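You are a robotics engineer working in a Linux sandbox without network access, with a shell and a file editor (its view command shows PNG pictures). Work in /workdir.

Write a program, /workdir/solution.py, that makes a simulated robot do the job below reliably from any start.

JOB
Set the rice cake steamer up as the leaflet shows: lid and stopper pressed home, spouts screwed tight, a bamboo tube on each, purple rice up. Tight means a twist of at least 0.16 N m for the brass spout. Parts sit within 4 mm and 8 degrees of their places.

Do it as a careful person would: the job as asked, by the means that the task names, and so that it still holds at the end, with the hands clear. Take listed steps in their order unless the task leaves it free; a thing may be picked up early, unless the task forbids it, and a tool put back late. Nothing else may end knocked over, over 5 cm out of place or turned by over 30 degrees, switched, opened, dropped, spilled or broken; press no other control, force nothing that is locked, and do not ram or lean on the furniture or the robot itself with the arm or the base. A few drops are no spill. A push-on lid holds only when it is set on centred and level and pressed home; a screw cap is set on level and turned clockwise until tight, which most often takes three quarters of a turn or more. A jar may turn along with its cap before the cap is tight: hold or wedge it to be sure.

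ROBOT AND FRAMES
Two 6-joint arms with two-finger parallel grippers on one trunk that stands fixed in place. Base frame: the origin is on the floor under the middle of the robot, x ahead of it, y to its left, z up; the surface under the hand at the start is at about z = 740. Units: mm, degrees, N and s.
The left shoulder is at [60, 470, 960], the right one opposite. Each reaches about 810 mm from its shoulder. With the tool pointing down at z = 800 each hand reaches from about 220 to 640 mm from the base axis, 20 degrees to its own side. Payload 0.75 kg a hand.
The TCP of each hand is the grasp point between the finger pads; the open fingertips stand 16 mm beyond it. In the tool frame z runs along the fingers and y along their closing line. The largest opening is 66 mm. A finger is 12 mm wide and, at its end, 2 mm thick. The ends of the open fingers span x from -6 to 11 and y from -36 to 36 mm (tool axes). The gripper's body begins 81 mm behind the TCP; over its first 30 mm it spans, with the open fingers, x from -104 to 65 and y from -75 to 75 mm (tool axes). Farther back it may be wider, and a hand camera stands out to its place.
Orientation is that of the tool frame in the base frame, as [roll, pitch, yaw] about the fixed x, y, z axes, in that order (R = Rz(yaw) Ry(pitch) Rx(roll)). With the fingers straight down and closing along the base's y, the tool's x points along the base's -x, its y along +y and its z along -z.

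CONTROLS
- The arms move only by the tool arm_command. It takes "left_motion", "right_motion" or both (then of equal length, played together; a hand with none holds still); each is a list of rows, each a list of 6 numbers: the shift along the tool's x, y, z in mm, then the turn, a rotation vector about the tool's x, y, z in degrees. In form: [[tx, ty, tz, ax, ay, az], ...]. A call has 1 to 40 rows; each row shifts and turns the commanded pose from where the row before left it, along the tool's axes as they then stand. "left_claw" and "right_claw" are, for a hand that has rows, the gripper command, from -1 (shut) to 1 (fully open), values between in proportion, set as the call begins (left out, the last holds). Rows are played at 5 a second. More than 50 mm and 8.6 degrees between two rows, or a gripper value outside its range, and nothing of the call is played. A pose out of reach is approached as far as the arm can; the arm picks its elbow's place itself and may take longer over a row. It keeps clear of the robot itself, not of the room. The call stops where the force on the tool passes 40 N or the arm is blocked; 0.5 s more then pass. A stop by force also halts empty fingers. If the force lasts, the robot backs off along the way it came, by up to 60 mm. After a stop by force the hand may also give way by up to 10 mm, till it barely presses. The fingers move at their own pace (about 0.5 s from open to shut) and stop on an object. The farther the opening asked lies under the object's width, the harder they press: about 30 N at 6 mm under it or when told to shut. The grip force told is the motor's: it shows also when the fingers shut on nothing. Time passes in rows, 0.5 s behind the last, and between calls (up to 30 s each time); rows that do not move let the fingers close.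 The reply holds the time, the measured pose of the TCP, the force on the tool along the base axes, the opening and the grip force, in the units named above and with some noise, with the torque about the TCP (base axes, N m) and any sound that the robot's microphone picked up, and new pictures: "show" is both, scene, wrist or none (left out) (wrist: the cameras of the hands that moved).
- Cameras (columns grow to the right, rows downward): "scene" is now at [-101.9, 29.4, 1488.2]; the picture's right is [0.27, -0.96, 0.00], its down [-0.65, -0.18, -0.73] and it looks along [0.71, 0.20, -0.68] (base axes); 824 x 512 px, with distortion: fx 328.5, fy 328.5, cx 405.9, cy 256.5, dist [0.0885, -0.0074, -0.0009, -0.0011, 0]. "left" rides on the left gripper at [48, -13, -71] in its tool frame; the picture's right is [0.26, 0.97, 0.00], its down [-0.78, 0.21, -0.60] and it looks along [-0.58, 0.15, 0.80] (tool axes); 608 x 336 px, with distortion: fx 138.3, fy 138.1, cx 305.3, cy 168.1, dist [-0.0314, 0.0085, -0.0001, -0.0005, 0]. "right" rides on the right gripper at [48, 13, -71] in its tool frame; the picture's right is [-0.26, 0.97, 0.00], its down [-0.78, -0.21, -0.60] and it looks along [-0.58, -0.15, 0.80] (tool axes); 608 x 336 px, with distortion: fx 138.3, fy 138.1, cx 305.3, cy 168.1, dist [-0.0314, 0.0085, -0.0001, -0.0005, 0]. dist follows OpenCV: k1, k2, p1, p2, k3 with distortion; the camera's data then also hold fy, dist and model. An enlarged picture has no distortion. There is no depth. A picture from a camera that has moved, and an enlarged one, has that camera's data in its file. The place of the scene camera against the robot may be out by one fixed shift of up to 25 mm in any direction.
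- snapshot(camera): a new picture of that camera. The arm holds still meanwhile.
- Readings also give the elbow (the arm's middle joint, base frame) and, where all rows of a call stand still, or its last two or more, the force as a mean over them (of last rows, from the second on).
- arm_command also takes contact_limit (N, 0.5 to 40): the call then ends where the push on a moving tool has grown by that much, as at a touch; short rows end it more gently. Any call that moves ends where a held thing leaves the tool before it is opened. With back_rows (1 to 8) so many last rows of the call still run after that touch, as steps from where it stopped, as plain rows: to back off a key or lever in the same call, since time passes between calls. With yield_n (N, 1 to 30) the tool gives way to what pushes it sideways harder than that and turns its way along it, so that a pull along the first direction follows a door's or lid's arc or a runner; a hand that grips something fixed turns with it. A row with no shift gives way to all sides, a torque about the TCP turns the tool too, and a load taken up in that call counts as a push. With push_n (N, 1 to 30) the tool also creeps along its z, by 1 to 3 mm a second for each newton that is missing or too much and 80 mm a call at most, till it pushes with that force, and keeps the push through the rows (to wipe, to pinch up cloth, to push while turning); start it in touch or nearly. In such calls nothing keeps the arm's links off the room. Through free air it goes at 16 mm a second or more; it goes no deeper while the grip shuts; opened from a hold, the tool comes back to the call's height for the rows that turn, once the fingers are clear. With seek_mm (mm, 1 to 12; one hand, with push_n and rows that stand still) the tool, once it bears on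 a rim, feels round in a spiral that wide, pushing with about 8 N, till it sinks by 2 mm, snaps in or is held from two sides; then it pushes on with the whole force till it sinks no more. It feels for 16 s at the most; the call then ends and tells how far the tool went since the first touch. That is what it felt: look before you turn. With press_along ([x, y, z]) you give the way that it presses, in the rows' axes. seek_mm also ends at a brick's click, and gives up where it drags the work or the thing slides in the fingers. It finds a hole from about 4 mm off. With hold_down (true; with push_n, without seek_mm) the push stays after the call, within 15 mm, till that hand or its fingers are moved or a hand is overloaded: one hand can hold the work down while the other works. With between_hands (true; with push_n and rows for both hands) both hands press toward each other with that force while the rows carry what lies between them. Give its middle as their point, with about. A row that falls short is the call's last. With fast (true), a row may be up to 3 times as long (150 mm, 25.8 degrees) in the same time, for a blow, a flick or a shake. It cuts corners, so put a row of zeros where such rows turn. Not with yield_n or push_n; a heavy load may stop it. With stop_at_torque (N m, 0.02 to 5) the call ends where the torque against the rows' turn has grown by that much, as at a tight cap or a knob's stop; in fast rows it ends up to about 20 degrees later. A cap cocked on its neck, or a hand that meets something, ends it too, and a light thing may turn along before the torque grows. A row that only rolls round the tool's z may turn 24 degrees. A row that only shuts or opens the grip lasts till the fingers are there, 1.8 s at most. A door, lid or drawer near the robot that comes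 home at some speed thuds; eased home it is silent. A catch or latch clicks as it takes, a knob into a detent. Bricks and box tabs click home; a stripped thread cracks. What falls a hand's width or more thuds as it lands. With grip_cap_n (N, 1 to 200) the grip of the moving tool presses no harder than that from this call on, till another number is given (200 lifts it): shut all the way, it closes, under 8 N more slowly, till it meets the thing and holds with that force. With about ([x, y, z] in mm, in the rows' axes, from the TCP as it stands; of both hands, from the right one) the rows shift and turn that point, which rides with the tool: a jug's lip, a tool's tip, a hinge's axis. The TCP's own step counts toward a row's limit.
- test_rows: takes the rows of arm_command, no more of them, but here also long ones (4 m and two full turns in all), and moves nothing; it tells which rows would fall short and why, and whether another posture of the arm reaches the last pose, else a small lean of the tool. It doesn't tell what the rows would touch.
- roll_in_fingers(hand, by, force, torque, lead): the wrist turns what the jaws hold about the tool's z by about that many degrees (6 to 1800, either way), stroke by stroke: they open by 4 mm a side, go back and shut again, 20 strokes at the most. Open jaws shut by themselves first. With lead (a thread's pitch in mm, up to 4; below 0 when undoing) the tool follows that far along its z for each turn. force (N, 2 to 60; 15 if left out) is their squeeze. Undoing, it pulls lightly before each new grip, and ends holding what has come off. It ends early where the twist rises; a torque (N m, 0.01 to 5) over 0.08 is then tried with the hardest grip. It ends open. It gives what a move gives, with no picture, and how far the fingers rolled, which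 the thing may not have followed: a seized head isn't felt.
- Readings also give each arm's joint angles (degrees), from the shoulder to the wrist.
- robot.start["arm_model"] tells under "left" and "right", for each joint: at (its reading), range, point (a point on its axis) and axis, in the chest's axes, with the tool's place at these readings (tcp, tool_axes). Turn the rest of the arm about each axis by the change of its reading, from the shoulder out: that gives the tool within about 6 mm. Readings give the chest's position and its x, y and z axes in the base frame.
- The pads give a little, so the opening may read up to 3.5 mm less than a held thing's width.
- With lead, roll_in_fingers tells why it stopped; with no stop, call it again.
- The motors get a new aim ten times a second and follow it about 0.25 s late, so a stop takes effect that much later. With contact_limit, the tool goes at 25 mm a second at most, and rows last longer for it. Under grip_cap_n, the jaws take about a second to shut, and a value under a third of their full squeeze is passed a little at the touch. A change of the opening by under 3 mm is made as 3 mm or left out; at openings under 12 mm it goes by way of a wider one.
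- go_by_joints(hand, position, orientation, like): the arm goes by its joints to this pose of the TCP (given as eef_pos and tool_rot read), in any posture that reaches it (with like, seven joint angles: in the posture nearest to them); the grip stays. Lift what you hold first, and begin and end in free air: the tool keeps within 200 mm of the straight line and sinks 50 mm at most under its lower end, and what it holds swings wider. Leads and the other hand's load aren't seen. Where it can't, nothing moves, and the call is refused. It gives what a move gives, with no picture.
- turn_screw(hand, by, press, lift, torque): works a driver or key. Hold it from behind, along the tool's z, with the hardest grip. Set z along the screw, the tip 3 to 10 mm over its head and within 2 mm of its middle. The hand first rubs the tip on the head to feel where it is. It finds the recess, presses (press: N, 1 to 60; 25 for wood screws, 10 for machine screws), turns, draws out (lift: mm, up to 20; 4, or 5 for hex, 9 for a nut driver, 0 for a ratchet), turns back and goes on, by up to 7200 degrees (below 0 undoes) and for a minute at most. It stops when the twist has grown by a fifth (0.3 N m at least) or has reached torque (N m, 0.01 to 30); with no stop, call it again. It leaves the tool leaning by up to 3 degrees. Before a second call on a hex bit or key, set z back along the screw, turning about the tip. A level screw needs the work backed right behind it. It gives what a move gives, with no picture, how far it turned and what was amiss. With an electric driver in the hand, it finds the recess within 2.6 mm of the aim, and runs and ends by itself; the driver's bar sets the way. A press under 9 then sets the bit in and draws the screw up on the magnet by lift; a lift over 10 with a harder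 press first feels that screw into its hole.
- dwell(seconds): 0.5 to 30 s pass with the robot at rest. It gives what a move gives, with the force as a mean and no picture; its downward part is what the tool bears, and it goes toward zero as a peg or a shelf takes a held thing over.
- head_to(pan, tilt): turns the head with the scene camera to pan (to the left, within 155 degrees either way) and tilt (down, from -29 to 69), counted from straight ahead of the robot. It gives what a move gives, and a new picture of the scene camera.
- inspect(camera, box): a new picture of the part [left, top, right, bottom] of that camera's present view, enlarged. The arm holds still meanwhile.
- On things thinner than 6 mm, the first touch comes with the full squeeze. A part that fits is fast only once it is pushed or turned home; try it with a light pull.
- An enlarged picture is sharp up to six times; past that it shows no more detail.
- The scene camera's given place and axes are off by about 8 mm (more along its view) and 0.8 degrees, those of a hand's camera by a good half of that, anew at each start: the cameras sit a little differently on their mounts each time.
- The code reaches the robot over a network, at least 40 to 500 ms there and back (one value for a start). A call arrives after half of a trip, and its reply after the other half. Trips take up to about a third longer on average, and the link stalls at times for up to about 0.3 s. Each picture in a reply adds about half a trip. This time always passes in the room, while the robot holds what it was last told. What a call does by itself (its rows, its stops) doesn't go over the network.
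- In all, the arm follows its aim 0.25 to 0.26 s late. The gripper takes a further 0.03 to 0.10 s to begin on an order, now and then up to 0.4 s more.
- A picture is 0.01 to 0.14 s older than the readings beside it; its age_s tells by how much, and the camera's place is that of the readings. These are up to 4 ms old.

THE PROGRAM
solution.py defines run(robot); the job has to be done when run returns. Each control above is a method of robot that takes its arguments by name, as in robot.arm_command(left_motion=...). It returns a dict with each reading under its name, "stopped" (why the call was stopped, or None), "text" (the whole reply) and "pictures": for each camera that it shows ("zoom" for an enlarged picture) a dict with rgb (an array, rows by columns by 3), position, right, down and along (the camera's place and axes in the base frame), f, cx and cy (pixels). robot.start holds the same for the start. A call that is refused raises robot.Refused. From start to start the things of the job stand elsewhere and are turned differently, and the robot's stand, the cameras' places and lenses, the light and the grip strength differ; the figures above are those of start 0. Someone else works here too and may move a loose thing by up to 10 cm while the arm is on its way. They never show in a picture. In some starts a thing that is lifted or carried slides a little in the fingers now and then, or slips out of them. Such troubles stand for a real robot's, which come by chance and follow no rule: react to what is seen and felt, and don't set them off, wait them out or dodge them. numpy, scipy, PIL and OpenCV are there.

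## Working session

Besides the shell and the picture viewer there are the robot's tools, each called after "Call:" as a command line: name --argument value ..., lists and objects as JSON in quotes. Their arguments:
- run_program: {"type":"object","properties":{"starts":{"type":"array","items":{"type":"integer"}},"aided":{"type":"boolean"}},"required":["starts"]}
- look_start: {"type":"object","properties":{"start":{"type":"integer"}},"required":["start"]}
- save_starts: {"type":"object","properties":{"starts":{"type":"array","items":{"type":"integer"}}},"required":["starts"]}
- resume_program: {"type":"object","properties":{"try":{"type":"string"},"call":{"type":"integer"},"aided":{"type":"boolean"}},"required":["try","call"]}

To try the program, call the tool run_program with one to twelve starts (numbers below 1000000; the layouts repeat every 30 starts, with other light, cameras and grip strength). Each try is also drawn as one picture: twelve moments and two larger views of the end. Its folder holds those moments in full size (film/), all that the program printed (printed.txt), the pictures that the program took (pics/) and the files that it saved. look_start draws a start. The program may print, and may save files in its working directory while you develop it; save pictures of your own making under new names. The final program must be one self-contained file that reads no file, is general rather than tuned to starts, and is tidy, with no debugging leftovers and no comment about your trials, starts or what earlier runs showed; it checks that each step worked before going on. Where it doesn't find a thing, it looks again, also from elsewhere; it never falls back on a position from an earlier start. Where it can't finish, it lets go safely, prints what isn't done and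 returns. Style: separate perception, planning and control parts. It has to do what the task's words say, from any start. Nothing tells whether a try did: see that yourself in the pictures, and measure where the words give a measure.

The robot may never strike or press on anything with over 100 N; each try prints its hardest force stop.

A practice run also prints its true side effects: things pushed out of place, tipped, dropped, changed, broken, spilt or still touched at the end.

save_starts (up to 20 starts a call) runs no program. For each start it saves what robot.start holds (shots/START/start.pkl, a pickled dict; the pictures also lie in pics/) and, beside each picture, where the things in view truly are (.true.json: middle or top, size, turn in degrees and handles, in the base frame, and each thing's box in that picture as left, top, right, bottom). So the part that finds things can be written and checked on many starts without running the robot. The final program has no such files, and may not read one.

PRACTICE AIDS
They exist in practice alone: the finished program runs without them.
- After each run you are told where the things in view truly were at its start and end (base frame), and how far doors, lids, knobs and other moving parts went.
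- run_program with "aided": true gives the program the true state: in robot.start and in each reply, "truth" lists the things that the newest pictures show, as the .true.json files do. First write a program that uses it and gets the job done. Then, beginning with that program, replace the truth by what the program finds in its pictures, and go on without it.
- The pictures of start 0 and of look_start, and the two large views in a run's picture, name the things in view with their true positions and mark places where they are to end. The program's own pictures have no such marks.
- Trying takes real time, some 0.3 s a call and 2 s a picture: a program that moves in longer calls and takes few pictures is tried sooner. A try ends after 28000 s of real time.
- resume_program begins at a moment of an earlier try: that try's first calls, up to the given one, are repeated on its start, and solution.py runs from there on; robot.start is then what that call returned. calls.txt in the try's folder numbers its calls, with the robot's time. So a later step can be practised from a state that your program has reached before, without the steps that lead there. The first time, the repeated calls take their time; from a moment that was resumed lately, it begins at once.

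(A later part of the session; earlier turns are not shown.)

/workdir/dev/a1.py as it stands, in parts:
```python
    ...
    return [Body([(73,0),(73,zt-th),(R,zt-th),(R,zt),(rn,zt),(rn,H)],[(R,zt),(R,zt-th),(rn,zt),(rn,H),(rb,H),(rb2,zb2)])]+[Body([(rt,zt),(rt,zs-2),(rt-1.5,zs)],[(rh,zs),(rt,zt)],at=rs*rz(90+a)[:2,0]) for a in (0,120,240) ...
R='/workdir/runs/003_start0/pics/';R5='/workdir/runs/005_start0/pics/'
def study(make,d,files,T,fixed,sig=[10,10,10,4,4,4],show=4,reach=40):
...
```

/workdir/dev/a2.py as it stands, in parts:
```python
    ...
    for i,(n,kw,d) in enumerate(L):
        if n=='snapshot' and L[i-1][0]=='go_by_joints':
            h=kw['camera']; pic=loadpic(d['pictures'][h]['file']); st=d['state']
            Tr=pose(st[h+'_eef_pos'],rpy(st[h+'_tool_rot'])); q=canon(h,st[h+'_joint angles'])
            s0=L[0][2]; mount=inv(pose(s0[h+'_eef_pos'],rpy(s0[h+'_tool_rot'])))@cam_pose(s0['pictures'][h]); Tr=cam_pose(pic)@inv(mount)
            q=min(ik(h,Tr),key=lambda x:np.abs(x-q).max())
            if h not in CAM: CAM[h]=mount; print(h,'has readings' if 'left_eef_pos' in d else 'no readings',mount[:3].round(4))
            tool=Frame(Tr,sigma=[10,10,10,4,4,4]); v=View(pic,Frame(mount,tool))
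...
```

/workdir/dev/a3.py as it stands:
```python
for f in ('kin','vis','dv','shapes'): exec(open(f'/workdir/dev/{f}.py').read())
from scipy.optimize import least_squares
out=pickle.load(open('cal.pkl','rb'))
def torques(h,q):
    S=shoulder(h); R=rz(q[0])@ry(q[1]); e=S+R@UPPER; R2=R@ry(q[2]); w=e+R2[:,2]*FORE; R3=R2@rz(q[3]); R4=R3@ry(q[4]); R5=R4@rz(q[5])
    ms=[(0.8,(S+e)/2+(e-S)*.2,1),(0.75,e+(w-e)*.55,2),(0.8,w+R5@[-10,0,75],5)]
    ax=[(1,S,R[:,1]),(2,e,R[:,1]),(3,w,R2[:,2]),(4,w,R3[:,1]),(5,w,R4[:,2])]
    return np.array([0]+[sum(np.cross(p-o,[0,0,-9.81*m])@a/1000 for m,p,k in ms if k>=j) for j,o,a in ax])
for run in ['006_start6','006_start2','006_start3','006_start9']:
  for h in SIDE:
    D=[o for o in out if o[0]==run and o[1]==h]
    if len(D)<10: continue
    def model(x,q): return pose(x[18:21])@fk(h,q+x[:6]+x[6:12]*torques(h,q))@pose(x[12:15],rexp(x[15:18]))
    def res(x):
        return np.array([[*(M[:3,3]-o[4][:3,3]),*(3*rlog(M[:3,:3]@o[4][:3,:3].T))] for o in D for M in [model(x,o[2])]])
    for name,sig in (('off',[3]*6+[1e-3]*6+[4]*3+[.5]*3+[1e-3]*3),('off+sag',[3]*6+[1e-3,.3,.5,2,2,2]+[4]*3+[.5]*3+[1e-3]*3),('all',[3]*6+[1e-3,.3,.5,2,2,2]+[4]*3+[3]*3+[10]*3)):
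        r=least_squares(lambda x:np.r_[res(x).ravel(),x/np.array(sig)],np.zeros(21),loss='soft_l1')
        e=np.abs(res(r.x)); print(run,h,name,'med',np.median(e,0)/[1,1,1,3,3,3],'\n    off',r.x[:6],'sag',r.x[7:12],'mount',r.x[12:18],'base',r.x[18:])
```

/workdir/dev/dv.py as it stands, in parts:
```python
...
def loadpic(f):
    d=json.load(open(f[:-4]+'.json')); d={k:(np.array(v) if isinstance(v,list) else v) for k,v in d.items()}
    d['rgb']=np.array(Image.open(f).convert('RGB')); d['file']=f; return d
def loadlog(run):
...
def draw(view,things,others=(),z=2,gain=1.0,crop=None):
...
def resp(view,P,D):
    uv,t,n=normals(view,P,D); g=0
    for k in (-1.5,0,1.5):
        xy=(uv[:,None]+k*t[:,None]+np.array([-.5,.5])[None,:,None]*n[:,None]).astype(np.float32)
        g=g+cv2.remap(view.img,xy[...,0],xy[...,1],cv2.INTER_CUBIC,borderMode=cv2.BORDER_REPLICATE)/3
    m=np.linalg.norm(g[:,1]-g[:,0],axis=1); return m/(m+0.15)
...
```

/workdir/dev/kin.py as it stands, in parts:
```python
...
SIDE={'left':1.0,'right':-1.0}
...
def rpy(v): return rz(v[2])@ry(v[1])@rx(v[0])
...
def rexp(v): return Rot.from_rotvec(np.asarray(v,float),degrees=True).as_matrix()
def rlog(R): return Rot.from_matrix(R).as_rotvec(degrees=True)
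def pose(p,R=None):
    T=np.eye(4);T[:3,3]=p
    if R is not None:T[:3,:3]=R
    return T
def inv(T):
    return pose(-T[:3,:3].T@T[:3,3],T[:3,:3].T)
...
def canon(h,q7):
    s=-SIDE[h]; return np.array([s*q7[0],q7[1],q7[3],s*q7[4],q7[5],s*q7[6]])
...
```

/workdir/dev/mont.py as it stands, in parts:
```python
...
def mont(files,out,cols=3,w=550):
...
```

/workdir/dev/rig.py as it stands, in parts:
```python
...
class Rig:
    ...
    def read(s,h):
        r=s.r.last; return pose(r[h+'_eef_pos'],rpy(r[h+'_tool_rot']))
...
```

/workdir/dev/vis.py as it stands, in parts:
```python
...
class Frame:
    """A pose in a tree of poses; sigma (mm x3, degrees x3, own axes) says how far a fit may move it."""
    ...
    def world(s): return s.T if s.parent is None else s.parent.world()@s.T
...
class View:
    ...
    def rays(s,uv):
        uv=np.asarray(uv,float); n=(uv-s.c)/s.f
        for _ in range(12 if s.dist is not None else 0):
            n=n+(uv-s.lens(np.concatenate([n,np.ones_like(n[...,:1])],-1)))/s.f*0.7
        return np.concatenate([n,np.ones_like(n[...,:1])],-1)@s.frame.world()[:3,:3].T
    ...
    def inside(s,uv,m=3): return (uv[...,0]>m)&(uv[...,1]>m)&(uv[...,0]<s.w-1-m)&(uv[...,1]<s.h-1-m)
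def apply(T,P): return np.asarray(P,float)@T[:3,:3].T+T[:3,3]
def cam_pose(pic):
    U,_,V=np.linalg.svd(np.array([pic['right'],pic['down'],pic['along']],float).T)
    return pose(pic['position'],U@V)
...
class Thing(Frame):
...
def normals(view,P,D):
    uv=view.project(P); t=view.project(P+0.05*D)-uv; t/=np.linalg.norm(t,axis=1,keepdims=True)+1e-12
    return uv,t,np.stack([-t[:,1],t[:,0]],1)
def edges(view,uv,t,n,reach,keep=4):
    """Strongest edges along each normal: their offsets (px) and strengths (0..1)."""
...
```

View /workdir/viz/m.png

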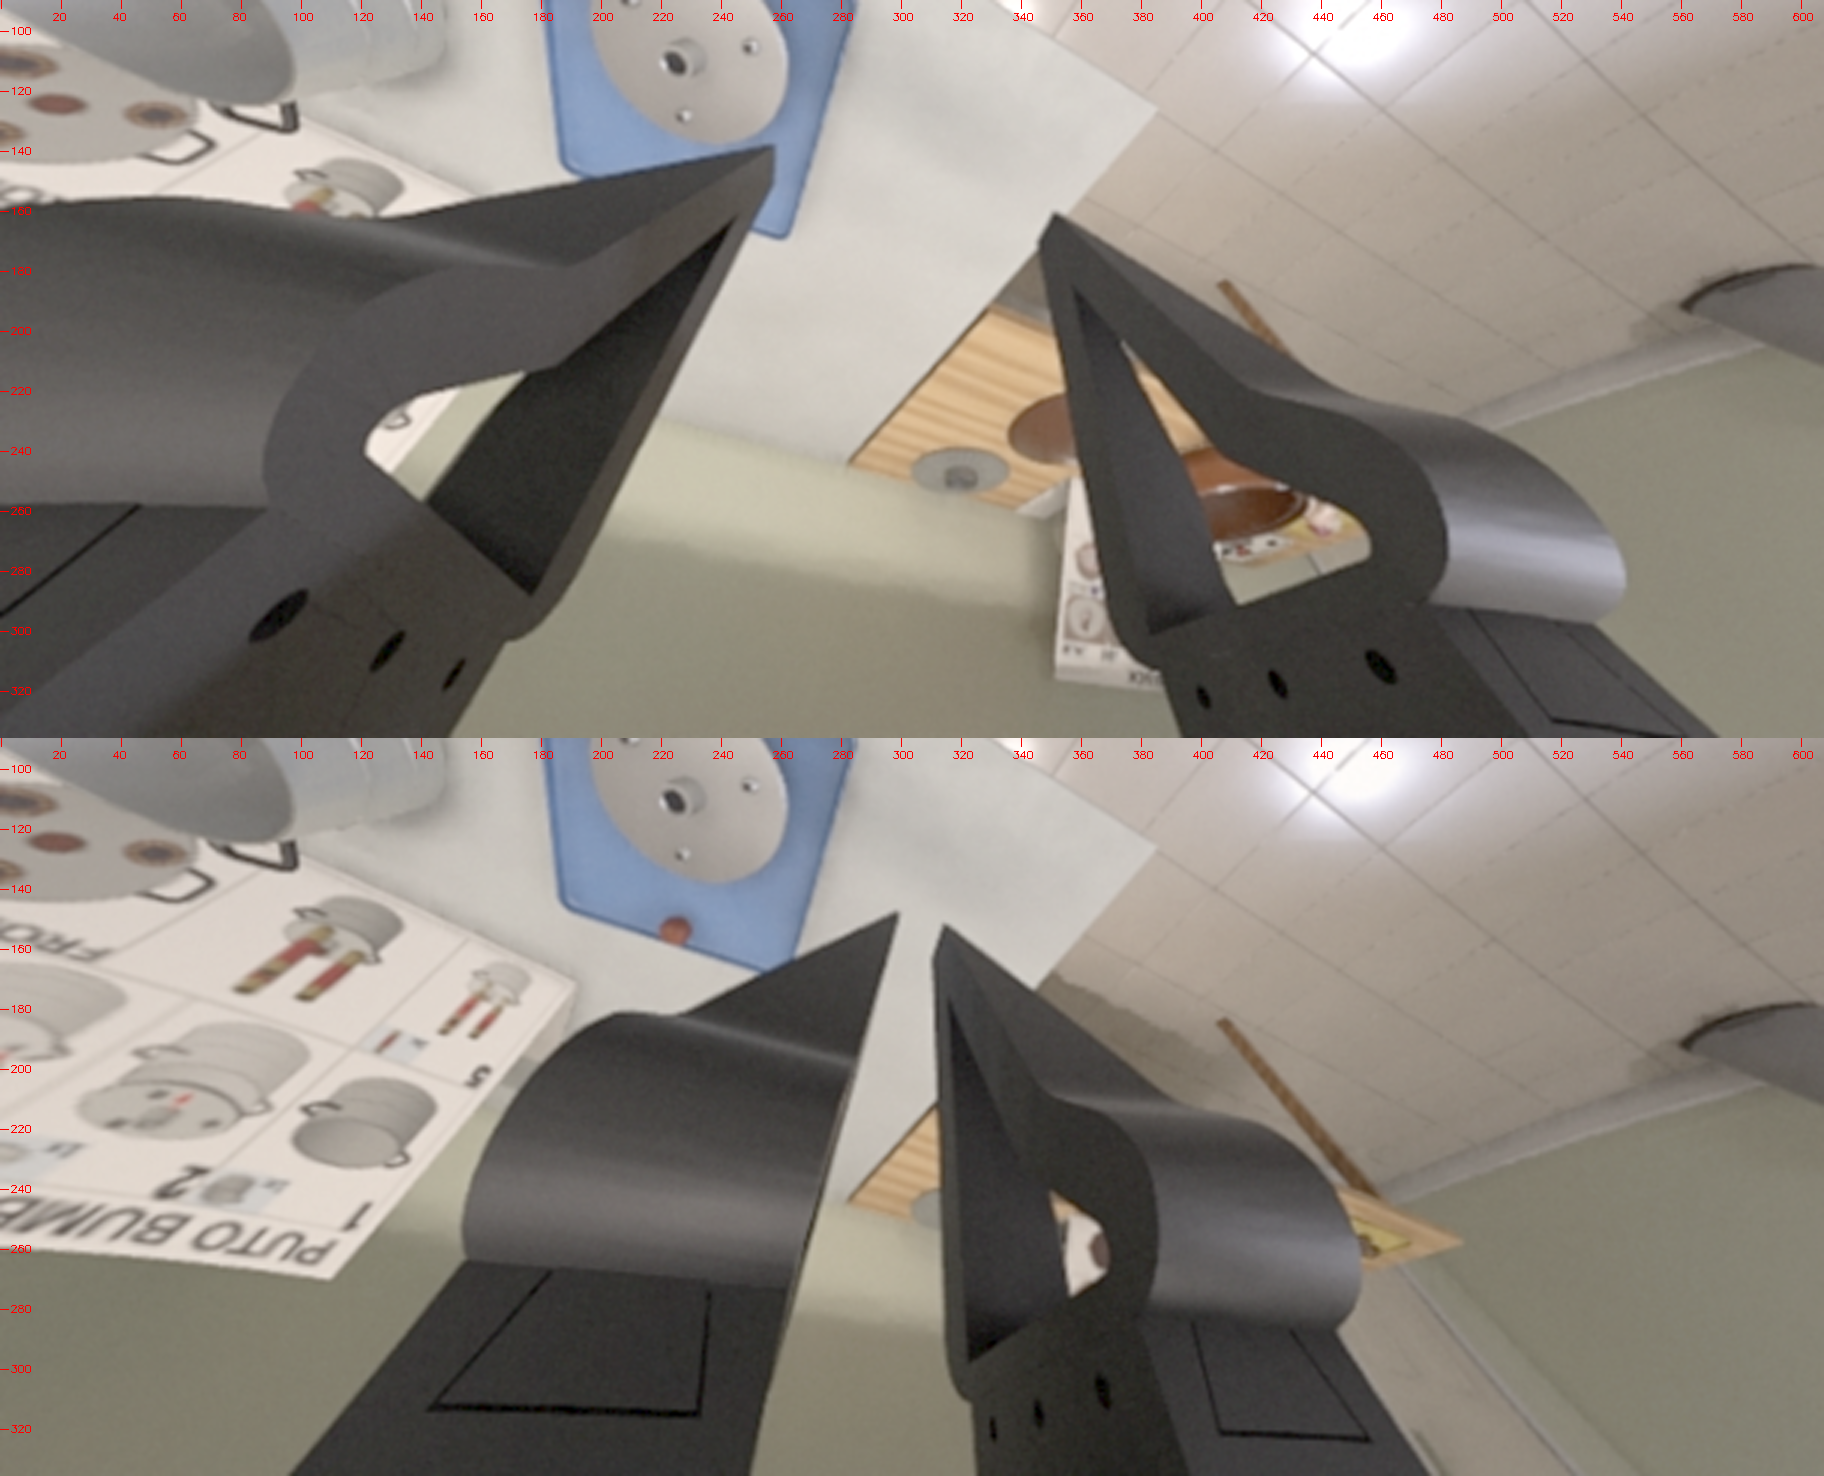

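```bash
cd /workdir/dev && cat > a5.py <<'EOF'
for f in ('kin','vis','dv','shapes'): exec(open(f'/workdir/dev/{f}.py').read())
MT={('006_start6','left'):[-2.1,-3,-3,.12,-.28,-.08],('006_start6','right'):[-2.6,-1.5,-8.5,.18,0,0],('006_start3','left'):[5.35,-.05,2,-.07,.32,-.05],('006_start3','right'):[5,-.4,-3.5,.39,0,-.05],('006_start9','left'):[2.45,-1.25,-.5,.3,-.23,-.05],('006_start2','left'):[.6,-3.2,0,.13,-.35,0]}
V=[]
for (run,h),m in MT.items():
    L=loadlog('/workdir/runs/'+run); s0=L[0][2]; mount=inv(pose(s0[h+'_eef_pos'],rpy(s0[h+'_tool_rot'])))@cam_pose(s0['pictures'][h])
    tool=Frame(pose(m[:3],rexp(m[3:])),sigma=[.7,.7,2,.1,.1,.2])
    for i,(n,kw,d) in enumerate(L[:-1]):
        if n=='snapshot' and L[i+1][0]=='inspect' and kw['camera']==h:
            V.append((run,h,d['state'][h+'_finger_gap'],View(loadpic(d['pictures'][h]['file']),Frame(mount,tool)),View(loadpic(L[i+1][2]['pictures']['zoom']['file']),Frame(mount,tool)),tool))
v=[x for x in V if x[0]=='006_start3' and x[1]=='left'][0][3]; e=v.frame.world()[:3,3]; print(e)
def bp(p,k,val):
    d=v.rays(np.array([(p[0]-1)/3,90+(p[1]-1)/3])); return e+d*(val-e[k])/d[k]
for p in [(772,146),(773,182),(570,585),(575,267),(262,470),(510,640)]: print(p,bp(p,1,-33))
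for p in [(1055,213),(1040,242),(1112,605),(1250,388),(1447,545),(1435,600)]: print(p,bp(p,1,33))
a=bp((1250,388),1,33); print(bp((1330,388),0,a[0]), bp((1626,585),0,bp((1447,545),1,33)[0]))
pickle.dump([(x[0],x[1],x[2]) for x in V],open('/tmp/x.pkl','wb'))
EOF
python3 a5.py
```

```text
[ 53.12 -11.72 -68.74]
(772, 146) [  7.02 -33.    18.59]
(773, 182) [ -4.46 -33.    21.91]
(570, 585) [ -9.77 -33.   -56.14]
(575, 267) [ 24.85 -33.   -43.34]
(262, 470) [ 29.24 -33.   -60.93]
(510, 640) [ -2.91 -33.   -61.33]
(1055, 213) [10.62 33.   11.24]
(1040, 242) [ 2.2  33.   10.84]
(1112, 605) [-11.05  33.   -54.32]
(1250, 388) [ 24.56  33.   -43.5 ]
(1447, 545) [ 29.6   33.   -59.05]
(1435, 600) [ 26.35  33.   -61.3 ]
[ 24.56  46.02 -41.49] [ 29.6   47.35 -59.94]
```

```bash
cd /workdir/dev && cat >> a5.py <<'EOF'
class Wire:
    def __init__(s,segs): s.segs=np.array(segs,float)
    def contour(s,eye,step):
        P=[];D=[]
        for a,b in s.segs:
            L=np.linalg.norm(b-a); m=int(np.clip(L/step,4,25)); t=(np.arange(m)[:,None]+.5)/m
            P.append(a+t*(b-a)); D.append(np.tile((b-a)/L,(m,1)))
        return np.vstack(P),np.vstack(D)
    def hides(s,P,eye,grow): return np.zeros(len(P),bool)
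def fingers(gap,x0,x1,yt,xa,ya,xb,yb,yo):
    S=[]
    for k in (1,-1):
        g=gap/2; A=np.array([x0,k*(g+yt),16]); B=np.array([x1,k*(g+yt),16]); B2=B+[0,k*yo,0]
        S+=[(A,[xa,k*(g+ya),-45]),(A,B),(B2,B2+.7*(np.array([xb,k*(g+yb),-42])-B2))]
    return [Wire(S)]
d=dict(x0=-.8,x1=8.2,yt=1,xa=-9,ya=0,xb=24.6,yb=13,yo=.5)
groups={}
for run,h,gap,raw,zoom,tool in V:
    if gap>20: groups.setdefault((run,h),[tool,tool.T.copy(),[]])[2].extend([(raw,gap),(zoom,gap)])
def pairs(g,d): return [(v,Thing(fingers(gap,**d),np.eye(4))) for v,gap in g[2]]
def score(d): return np.mean([resp(v,*t.contour(v)).mean() for g in groups.values() for v,t in pairs(g,d)])
for it in range(8):
    for g in groups.values():
        g[0].sigma=[3,3,3,.1,.1,.3]; fit(pairs(g,d),[g[0]],scales=(5,3,2,1,.7) if it<2 else (1.5,1,.7))
    for k in d:
        st=(-1.6,-.8,-.4,-.15,0,.15,.4,.8,1.6); d[k]=round(d[k]+st[int(np.argmax([score({**d,k:d[k]+s}) for s in st]))],2)
    print(round(score(d),3),d)
for k,g in groups.items():
    D=g[0].T@inv(g[1]); print(k,D[:3,3],rlog(D[:3,:3]),fit(pairs(g,d),[g[0]],scales=(.7,)))
gs=list(groups.values())
mont([draw(v,[t],z=2,gain=1.5) for g in (gs[2],gs[1]) for v,t in pairs(g,d)[:3]],'/workdir/viz/m.png',3,620)
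EOF
timeout 500 python3 a5.py | tail -9
```

```text
0.658 {'x0': -2.45, 'x1': 8.2, 'yt': 1.15, 'xa': -9.7, 'ya': 1.15, 'xb': 24.75, 'yb': 14.25, 'yo': 0.5}
0.664 {'x0': -2.45, 'x1': 8.2, 'yt': 1.15, 'xa': -10.1, 'ya': 1.3, 'xb': 24.75, 'yb': 14.4, 'yo': 0.65}
0.671 {'x0': -2.6, 'x1': 8.2, 'yt': 1.15, 'xa': -10.5, 'ya': 1.45, 'xb': 24.75, 'yb': 14.55, 'yo': 0.8}
('006_start6', 'left') [-1.55  0.78  4.96] [0.34 0.08 1.51] [0.64 0.59 0.71 0.33]
('006_start6', 'right') [1.62 1.31 0.24] [-0.41 -0.4   0.32] [0.74 0.64 0.71 0.54]
('006_start3', 'left') [ 0.91 -1.69 -3.28] [0.87 0.52 0.05] [0.78 0.76 0.73 0.58]
('006_start3', 'right') [ 1.09  0.91 -2.24] [-0.66  0.26 -0.38] [0.89 0.85 0.75 0.52]
('006_start9', 'left') [ 1.64  1.46 -3.37] [ 0.99  0.11 -0.17] [0.8  0.82 0.72 0.55]
('006_start2', 'left') [-1.49 -1.27 -4.59] [ 1.14 -0.24  0.32] [0.81 0.84 0.72 0.58]
```

View /workdir/viz/m.png

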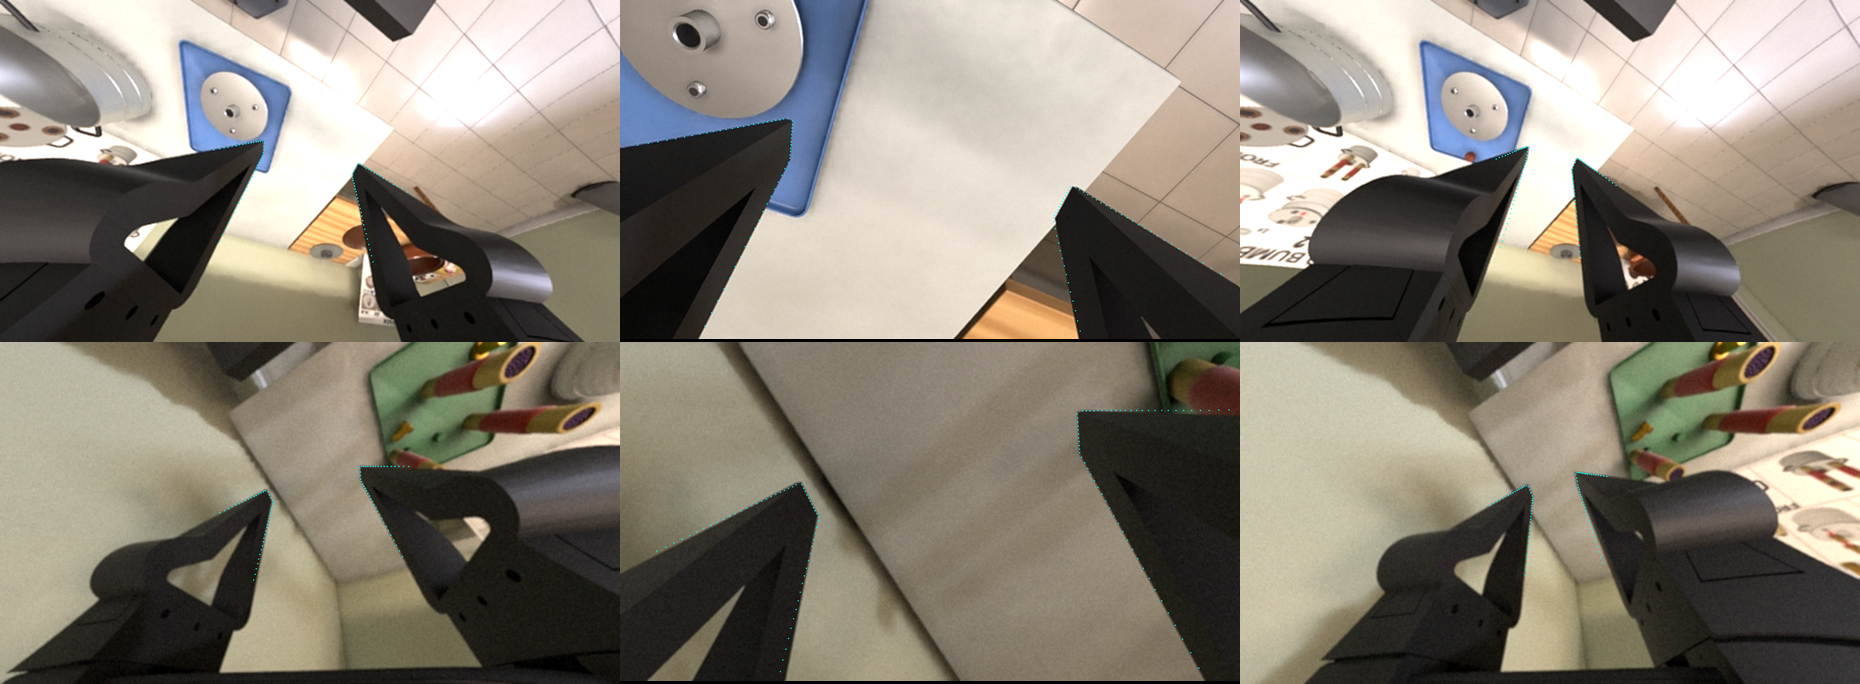

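```bash
cd /workdir/dev && python3 - <<'EOF'
s=open('a5.py').read()
s=s[:s.index("for k,g in groups.items():\n    D=")].replace("range(8)","range(3)")
s+='''
from scipy.optimize import least_squares
gs=list(groups.values()); names=list(d)+['gs','dz']
def segs(gap,p):
    q=dict(zip(names,p)); gs_=q.pop('gs'); dz=q.pop('dz'); S=fingers(gap*(1+gs_/100),**q)[0].segs; S[...,2]+=dz*(66-gap)/33; return S
p=np.array([*d.values(),0,0.]); X=np.concatenate([p]+[np.r_[(D:=g[0].T@inv(g[1]))[:3,3],rlog(D[:3,:3])] for g in gs])
for rnd in range(4):
    obs=[]
    for i,g in enumerate(gs):
        m=X[len(p)+6*i:][:6]; g[0].T=pose(m[:3],rexp(m[3:]))@g[1]
        for v,gap in g[2]:
            for j,sg in enumerate(segs(gap,X[:len(p)])):
                P,D=Wire([sg]).contour(None,1.0); P,D=P[1:-1],D[1:-1]; uv,t,n=normals(v,P,D); ok=v.inside(uv,8)
                if ok.sum()<2: continue
                uv,t,n=uv[ok],t[ok],n[ok]; off,w=edges(v,uv,t,n,4,1); ok=w[:,0]>.7
                r=v.rays(uv+off*n)@v.frame.world()[:3,:3]
                obs.append((i,gap,j,r[ok]/np.linalg.norm(r[ok],axis=1,keepdims=True),v.frame.T))
    def res(X):
        out=[]; Ts=[pose(m[:3],rexp(m[3:]))@g[1] for i,g in enumerate(gs) for m in [X[len(p)+6*i:][:6]]]; C={}
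        for i,gap,j,r,M in obs:
            if gap not in C: C[gap]=segs(gap,X[:len(p)])
            a,b=apply(inv(Ts[i]@M),C[gap][j]); n=np.cross(a,b); out.append(r@n/np.linalg.norm(n)*300)
        return np.concatenate(out+[X[len(p):]/np.tile([1,1,3,.07,.07,.2],len(gs))*2])
    r=least_squares(res,X,loss='soft_l1',f_scale=.5); X=r.x
    print(np.median(np.abs(r.fun)).round(3),dict(zip(names,X[:len(p)].round(2).tolist())))
print(X[len(p):].reshape(-1,6))
for g in gs: print(g[0].T@g[2][0][0].frame.T@[0,0,0,1], rlog((g[0].T@g[2][0][0].frame.T)[:3,:3]))
'''
open('a5.py','w').write(s)
EOF
timeout 500 python3 a5.py | tail -16
```

```text
0.288 {'x0': -1.64, 'x1': 8.34, 'yt': 0.13, 'xa': -22.41, 'ya': 5.83, 'xb': 20.42, 'yb': 26.51, 'yo': 1.4, 'gs': 0.67, 'dz': 0.02}
0.262 {'x0': -1.52, 'x1': 8.46, 'yt': 0.1, 'xa': -23.13, 'ya': 6.2, 'xb': 20.34, 'yb': 26.75, 'yo': 1.48, 'gs': 0.5, 'dz': -0.0}
0.238 {'x0': -1.58, 'x1': 8.33, 'yt': 0.16, 'xa': -23.33, 'ya': 6.31, 'xb': 20.25, 'yb': 26.99, 'yo': 1.78, 'gs': 0.31, 'dz': -0.09}
0.24 {'x0': -1.6, 'x1': 8.29, 'yt': 0.12, 'xa': -23.42, 'ya': 6.31, 'xb': 20.2, 'yb': 27.06, 'yo': 1.89, 'gs': 0.41, 'dz': -0.09}
[[-0.31 -2.28  0.85 -0.   -0.07  0.09]
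 [ 0.47  1.3   3.88  0.02 -0.02  0.05]
 [-0.18 -1.75  0.43  0.01  0.02  0.  ]
 [ 0.16  1.19  0.69  0.12  0.   -0.23]
 [ 0.61  1.4  -0.1   0.    0.   -0.23]
 [-2.55 -1.43 -1.63 -0.01  0.02  0.18]]
[ 46.7  -16.   -71.58   1.  ] [-31.25 -24.44  72.4 ]
[ 45.72  10.99 -75.69   1.  ] [-25.54 -33.65 100.78]
[ 52.93 -13.44 -68.36   1.  ] [-31.06 -23.59  72.49]
[ 52.98  12.42 -73.84   1.  ] [-25.4  -33.63 100.37]
[ 51.07 -14.07 -70.97   1.  ] [-31.09 -24.28  72.06]
[ 48.14 -15.91 -71.41   1.  ] [-31.08 -24.32  72.52]
```

```bash
cd /workdir/dev && cat > a6.py <<'EOF'
for f in ('kin','vis','dv'): exec(open(f'/workdir/dev/{f}.py').read())
s=open('a3.py').read(); exec(s[s.index('def torques'):s.index('for run in')])
for run in ['006_start6','006_start2','006_start3','006_start9']:
    L=loadlog('/workdir/runs/'+run)
    for h in SIDE:
        rows=[]; prev=canon(h,L[0][2][h+'_joint angles'])
        for n,kw,d in L:
            if n=='go_by_joints' and kw['hand']==h:
                c=canon(h,kw['like']); q=canon(h,d[h+'_joint angles']); rows.append((c-q,c-prev,torques(h,q))); prev=q
        if len(rows)<10: continue
        E,D,Tq=map(np.array,zip(*rows)); print(run,h)
        for j in range(6):
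            ok=np.abs(D[:,j])>2.5; sg=np.sign(D[ok,j]); A=np.c_[np.ones(ok.sum()),sg]
            if j in(1,2): A=np.c_[Tq[ok,j],sg]
            x=np.linalg.lstsq(A,E[ok,j],rcond=None)[0]; print('   j',j,x,'res',np.std(A@x-E[ok,j]).round(2),ok.sum(), 'tau',Tq[:,j].min().round(2),Tq[:,j].max().round(2))
L=loadlog('/workdir/runs/003_start0')
for n,kw,d in L[13:27]:
    if 'left_eef_pos' in d: print(n,d['t'],canon('left',d['left_joint angles']))
print(L[14][2].keys())
EOF
timeout 100 python3 a6.py
```

```text
006_start6 left
   j 0 [0.03 0.21] res 0.09 17 tau 0.0 0.0
   j 1 [-0.19  1.07] res 0.11 19 tau 2.53 7.77
   j 2 [-0.08  0.54] res 0.15 18 tau 2.86 3.63
   j 3 [0.01 0.21] res 0.19 9 tau -0.24 0.11
   j 4 [0.06 0.26] res 0.19 19 tau -0.4 0.22
   j 5 [0.04 0.37] res 0.15 18 tau -0.04 0.04
006_start6 right
   j 0 [-0.04  0.18] res 0.12 17 tau 0.0 0.0
   j 1 [-0.19  1.02] res 0.13 17 tau 3.27 8.41
   j 2 [-0.08  0.46] res 0.14 18 tau 3.23 3.66
   j 3 [0.01 0.23] res 0.24 7 tau -0.14 0.07
   j 4 [-0.    0.29] res 0.16 16 tau -0.19 0.23
   j 5 [0.02 0.24] res 0.17 18 tau -0.01 0.06
006_start2 left
   j 0 [0.01 0.22] res 0.09 18 tau 0.0 0.0
   j 1 [-0.19  0.96] res 0.17 17 tau 3.18 8.37
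   j 2 [-0.09  0.55] res 0.21 16 tau 2.87 3.66
   j 3 [0.02 0.29] res 0.3 13 tau -0.43 0.25
   j 4 [0.04 0.42] res 0.16 18 tau -0.25 0.28
   j 5 [-0.03  0.37] res 0.24 17 tau -0.02 0.04
006_start3 left
   j 0 [0.02 0.15] res 0.08 17 tau 0.0 0.0
   j 1 [-0.2   1.12] res 0.1 17 tau 3.28 8.8
   j 2 [-0.07  0.5 ] res 0.12 18 tau 2.85 3.72
   j 3 [-0.09  0.16] res 0.22 14 tau -0.05 0.41
   j 4 [0.   0.25] res 0.12 17 tau -0.29 0.3
   j 5 [-0.06  0.25] res 0.21 18 tau -0.05 0.07
006_start3 right
   j 0 [-0.01  0.12] res 0.08 13 tau 0.0 0.0
   j 1 [-0.19  1.24] res 0.14 12 tau 3.3 8.7
   j 2 [-0.11  0.61] res 0.23 13 tau 3.4 3.76
   j 3 [-0.11  0.39] res 0.24 11 tau -0.33 0.34
   j 4 [0.06 0.33] res 0.2 13 tau -0.07 0.19
   j 5 [0.08 0.27] res 0.29 12 tau -0.07 0.02
006_start9 left
   j 0 [0.02 0.21] res 0.09 15 tau 0.0 0.0
   j 1 [-0.2   1.07] res 0.15 15 tau 2.29 8.46
   j 2 [-0.07  0.49] res 0.23 15 tau 3.06 3.63
   j 3 [0.03 0.34] res 0.28 10 tau -0.28 0.14
   j 4 [-0.02  0.26] res 0.24 16 tau -0.23 0.35
   j 5 [0.01 0.44] res 0.19 16 tau -0.07 0.03
arm_command 11.4 [-18.   16.1  96.7  -0.6  67.7 -17.9]
dwell 13.3 [-18.   16.2  96.5  -0.6  67.6 -18. ]
arm_command 14.9 [-18.1  22.3 100.7  -0.6  56.7 -18. ]
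dwell 16.7 [-18.1  22.4 100.8  -0.6  56.5 -18. ]
arm_command 21.0 [-18.1  22.6 101.   -0.5  56.   72.1]
dwell 22.8 [-18.1  22.6 101.1  -0.6  55.9  72.3]
arm_command 29.8 [ -18.1   22.6  101.3   -0.8   55.7 -107.2]
dwell 31.7 [ -18.1   22.6  101.3   -0.8   55.7 -107.4]
arm_command 35.7 [-18.1  22.7 101.4  -0.9  55.9 -17.9]
dwell 37.5 [-18.1  22.7 101.3  -0.9  56.  -17.7]
dict_keys(['stopped', 'text', 't', 'left_eef_pos', 'left_tool_rot', 'left_force', 'left_mean force', 'left_ft_torque', 'left_finger_gap', 'left_grip_force', 'left_joint angles', 'left_elbow', 'right_eef_pos', 'right_tool_rot', 'right_force', 'right_mean force', 'right_ft_torque', 'right_finger_gap', 'right_grip_force', 'right_joint angles', 'right_elbow', 'chest position', 'chest axes', 'head pan, tilt', 'truth', 'pictures', 'state'])
```

```bash
cd /workdir; ls; ls dev; wc -l dev/*.py; cat dev/guard.py dev/mk.sh dev/kin.py dev/rig.py
```

```text
dev
pics
runs
shots
solution.py
start0
viz
a1.py
a2.py
a3.py
a4.py
a5.py
a6.py
cal.pkl
dv.py
e1.py
e2.py
e3.py
guard.py
kin.py
mk.sh
mont.py
rig.py
shapes.py
vis.py
   34 dev/a1.py
   33 dev/a2.py
   18 dev/a3.py
   10 dev/a4.py
   70 dev/a5.py
   19 dev/a6.py
   75 dev/dv.py
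   16 dev/e1.py
   49 dev/e2.py
   36 dev/e3.py
    3 dev/guard.py
   51 dev/kin.py
   15 dev/mont.py
   65 dev/rig.py
   21 dev/shapes.py
  123 dev/vis.py
  638 total
import signal as _sig
def _late(*a): raise SystemExit('development watchdog: real-time budget used up')
_sig.signal(_sig.SIGALRM,_late); _sig.alarm(600)
#!/bin/bash
cd /workdir/dev; cat guard.py kin.py rig.py "$@" > ../solution.py
import numpy as np
from scipy.spatial.transform import Rotation as Rot
SIDE={'left':1.0,'right':-1.0}
UPPER=np.array([60.0,0,300.0]); FORE=300.0; HAND=199.8
LIM=np.array([[-175,175],[-104,70],[2,178],[-175,175],[-105,126],[-175,175]],float)
def rz(a):
    a=np.radians(a);c,s=np.cos(a),np.sin(a);return np.array([[c,-s,0],[s,c,0],[0,0,1.]])
def ry(a):
    a=np.radians(a);c,s=np.cos(a),np.sin(a);return np.array([[c,0,s],[0,1.,0],[-s,0,c]])
def rx(a):
    a=np.radians(a);c,s=np.cos(a),np.sin(a);return np.array([[1.,0,0],[0,c,-s],[0,s,c]])
def rpy(v): return rz(v[2])@ry(v[1])@rx(v[0])
def to_rpy(R): return Rot.from_matrix(R).as_euler('xyz',degrees=True)
def rexp(v): return Rot.from_rotvec(np.asarray(v,float),degrees=True).as_matrix()
def rlog(R): return Rot.from_matrix(R).as_rotvec(degrees=True)
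def pose(p,R=None):
    T=np.eye(4);T[:3,3]=p
    if R is not None:T[:3,:3]=R
    return T
def inv(T):
    return pose(-T[:3,:3].T@T[:3,3],T[:3,:3].T)
def shoulder(h): return np.array([60,470*SIDE[h],960.])
def canon(h,q7):
    s=-SIDE[h]; return np.array([s*q7[0],q7[1],q7[3],s*q7[4],q7[5],s*q7[6]])
def uncanon(h,q):
    s=-SIDE[h]; return [s*q[0],q[1],0.,q[2],s*q[3],q[4],s*q[5]]
def fk(h,q):
    R=rz(q[0])@ry(q[1]); e=shoulder(h)+R@UPPER
    R=R@ry(q[2]); w=e+R[:,2]*FORE
    R=R@rz(q[3])@ry(q[4])@rz(q[5])
    return pose(w+R[:,2]*HAND,R)
def ik(h,T):
    w=T[:3,3]-T[:3,2]*HAND-shoulder(h)
    q0=np.degrees(np.arctan2(w[1],w[0])); r=np.hypot(w[0],w[1]); d=np.hypot(r,w[2])
    L=np.linalg.norm(UPPER); off=np.degrees(np.arctan2(UPPER[0],UPPER[2]))
    c=(d*d-L*L-FORE*FORE)/(2*L*FORE)
    if abs(c)>1: return []
    b=np.arccos(c)
    q1=np.degrees(np.arctan2(r,w[2])-np.arctan2(FORE*np.sin(b),L+FORE*c))-off
    q2=np.degrees(b)+off
    M=(rz(q0)@ry(q1+q2)).T@T[:3,:3]
    out=[]
    for s in (1,-1):
        q4=s*np.degrees(np.arccos(np.clip(M[2,2],-1,1)))
        q3=np.degrees(np.arctan2(s*M[1,2],s*M[0,2])); q5=np.degrees(np.arctan2(s*M[2,1],-s*M[2,0]))
        q=np.array([q0,q1,q2,q3,q4,q5])
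        if np.all(q>=LIM[:,0]) and np.all(q<=LIM[:,1]): out.append(q)
    return out
def tool_R(head=0,tilt=0,roll=0):
    "tool leaning by tilt from straight down towards heading head; roll 0: camera underneath"
    return rz(head)@ry(180-tilt)@rz(roll)
import pickle,time
class Log:
    def __init__(s,robot):
        s.r=robot; s.log=[]; s.last=robot.start; s.add('start',{},robot.start); s.Refused=robot.Refused; s.start=robot.start
    def add(s,n,kw,r):
        d={k:v for k,v in r.items() if k!='pictures'}
        d['pictures']={k:{a:b for a,b in v.items() if a!='rgb'} for k,v in (r.get('pictures') or {}).items()}
        s.log.append((n,kw,d))
        with open('log.pkl','ab') as f: pickle.dump((n,kw,d),f)
    def __getattr__(s,n):
        def f(**kw):
            r=getattr(s.r,n)(**kw); s.add(n,kw,r)
            if 'left_eef_pos' in r: s.last=r
            return r
        return f
class Rig:
    def __init__(s,robot):
        s.r=Log(robot); s.cmd={h:s.read(h) for h in SIDE}
    def read(s,h):
        r=s.r.last; return pose(r[h+'_eef_pos'],rpy(r[h+'_tool_rot']))
    def q(s,h): return canon(h,s.r.last[h+'_joint angles'])
    def rows(s,A,B,mm=25,deg=6):
        dp=B[:3,3]-A[:3,3]; w=rlog(A[:3,:3].T@B[:3,:3])
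        n=int(max(1,np.ceil(np.linalg.norm(dp)/mm),np.ceil(np.linalg.norm(w)/deg)))
        return [[*(A[:3,:3]@rexp(w*i/n)).T@dp/n,*(w/n)] for i in range(n)]
    def go(s,h,T,claw=None,mm=25,deg=6,still=0,**kw):
        rows=s.rows(s.cmd[h],T,mm,deg)+[[0]*6]*still
        rows=[[float(x) for x in r] for r in rows]
        if claw is not None: kw[h+'_claw']=claw
        for i in range(0,len(rows),40):
            r=s.r.arm_command(**{h+'_motion':rows[i:i+40]},**kw)
            if r['stopped']: break
        s.cmd[h]=T.copy()
        if r['stopped']: s.cmd[h]=s.read(h)
        s.say(h,r,T); return r
    def say(s,h,r,T=None):
        M=s.read(h); e=''
        if T is not None: e=f"err {np.round(M[:3,3]-T[:3,3],1)} {np.round(rlog(M[:3,:3]@T[:3,:3].T),1)}"
        print(len(s.r.log)-1,h[0],f"t{r['t']:.1f}",np.round(M[:3,3],1),e,'F',r[h+'_force'],'T',r[h+'_ft_torque'],'gap',r[h+'_finger_gap'],r[h+'_grip_force'],r['stopped'] or '',extra(r))
    def truth(s,name):
        for n,k,d in s.r.log[::-1]:
            t=[o for o in d.get('truth',[]) if o['name']==name]
            if t: return t
def extra(r):
    ks=('t:','left_','right_','chest','head pan','left joints','right joints')
    return ' | '.join(l for l in r['text'].split('\n') if not l.startswith(ks))
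def proj(c,P):
    d=np.asarray(P,float)-c['position']; z=d@c['along']; x=d@c['right']/z; y=d@c['down']/z
    if 'dist' in c:
        k1,k2,p1,p2,k3=c['dist']; r2=x*x+y*y; g=1+k1*r2+k2*r2*r2+k3*r2**3
        x,y=x*g+2*p1*x*y+p2*(r2+2*x*x),y*g+p1*(r2+2*y*y)+2*p2*x*y
    return np.stack([c['cx']+c['f']*x,c['cy']+c.get('fy',c['f'])*y],-1)
def jgo(g,h,q):
    T=fk(h,q)
    r=g.r.go_by_joints(hand=h,position=[float(x) for x in T[:3,3]],orientation=[float(x) for x in to_rpy(T[:3,:3])],like=[float(x) for x in uncanon(h,q)])
    g.cmd[h]=T; g.say(h,r,T); return r
def jto(g,h,T):
    q=min(ik(h,T),key=lambda q:np.abs(q-g.q(h)).max()); return jgo(g,h,q)
def look(g,cam,P,rad,c=None):
    c=c or g.r.snapshot(camera=cam)['pictures'][cam]
    u,v=proj(c,P); s=c['f']*rad/((np.array(P)-c['position'])@c['along'])
    H,W=c['rgb'].shape[:2]; s=max(s,H/12)
    if not(0<u<W and 0<v<H and (np.array(P)-c['position'])@c['along']>0): return
    b=[max(0,u-s*W/H),max(0,v-s),min(W,u+s*W/H),min(H,v+s)]
    return g.r.inspect(camera=cam,box=[float(x) for x in b])
```

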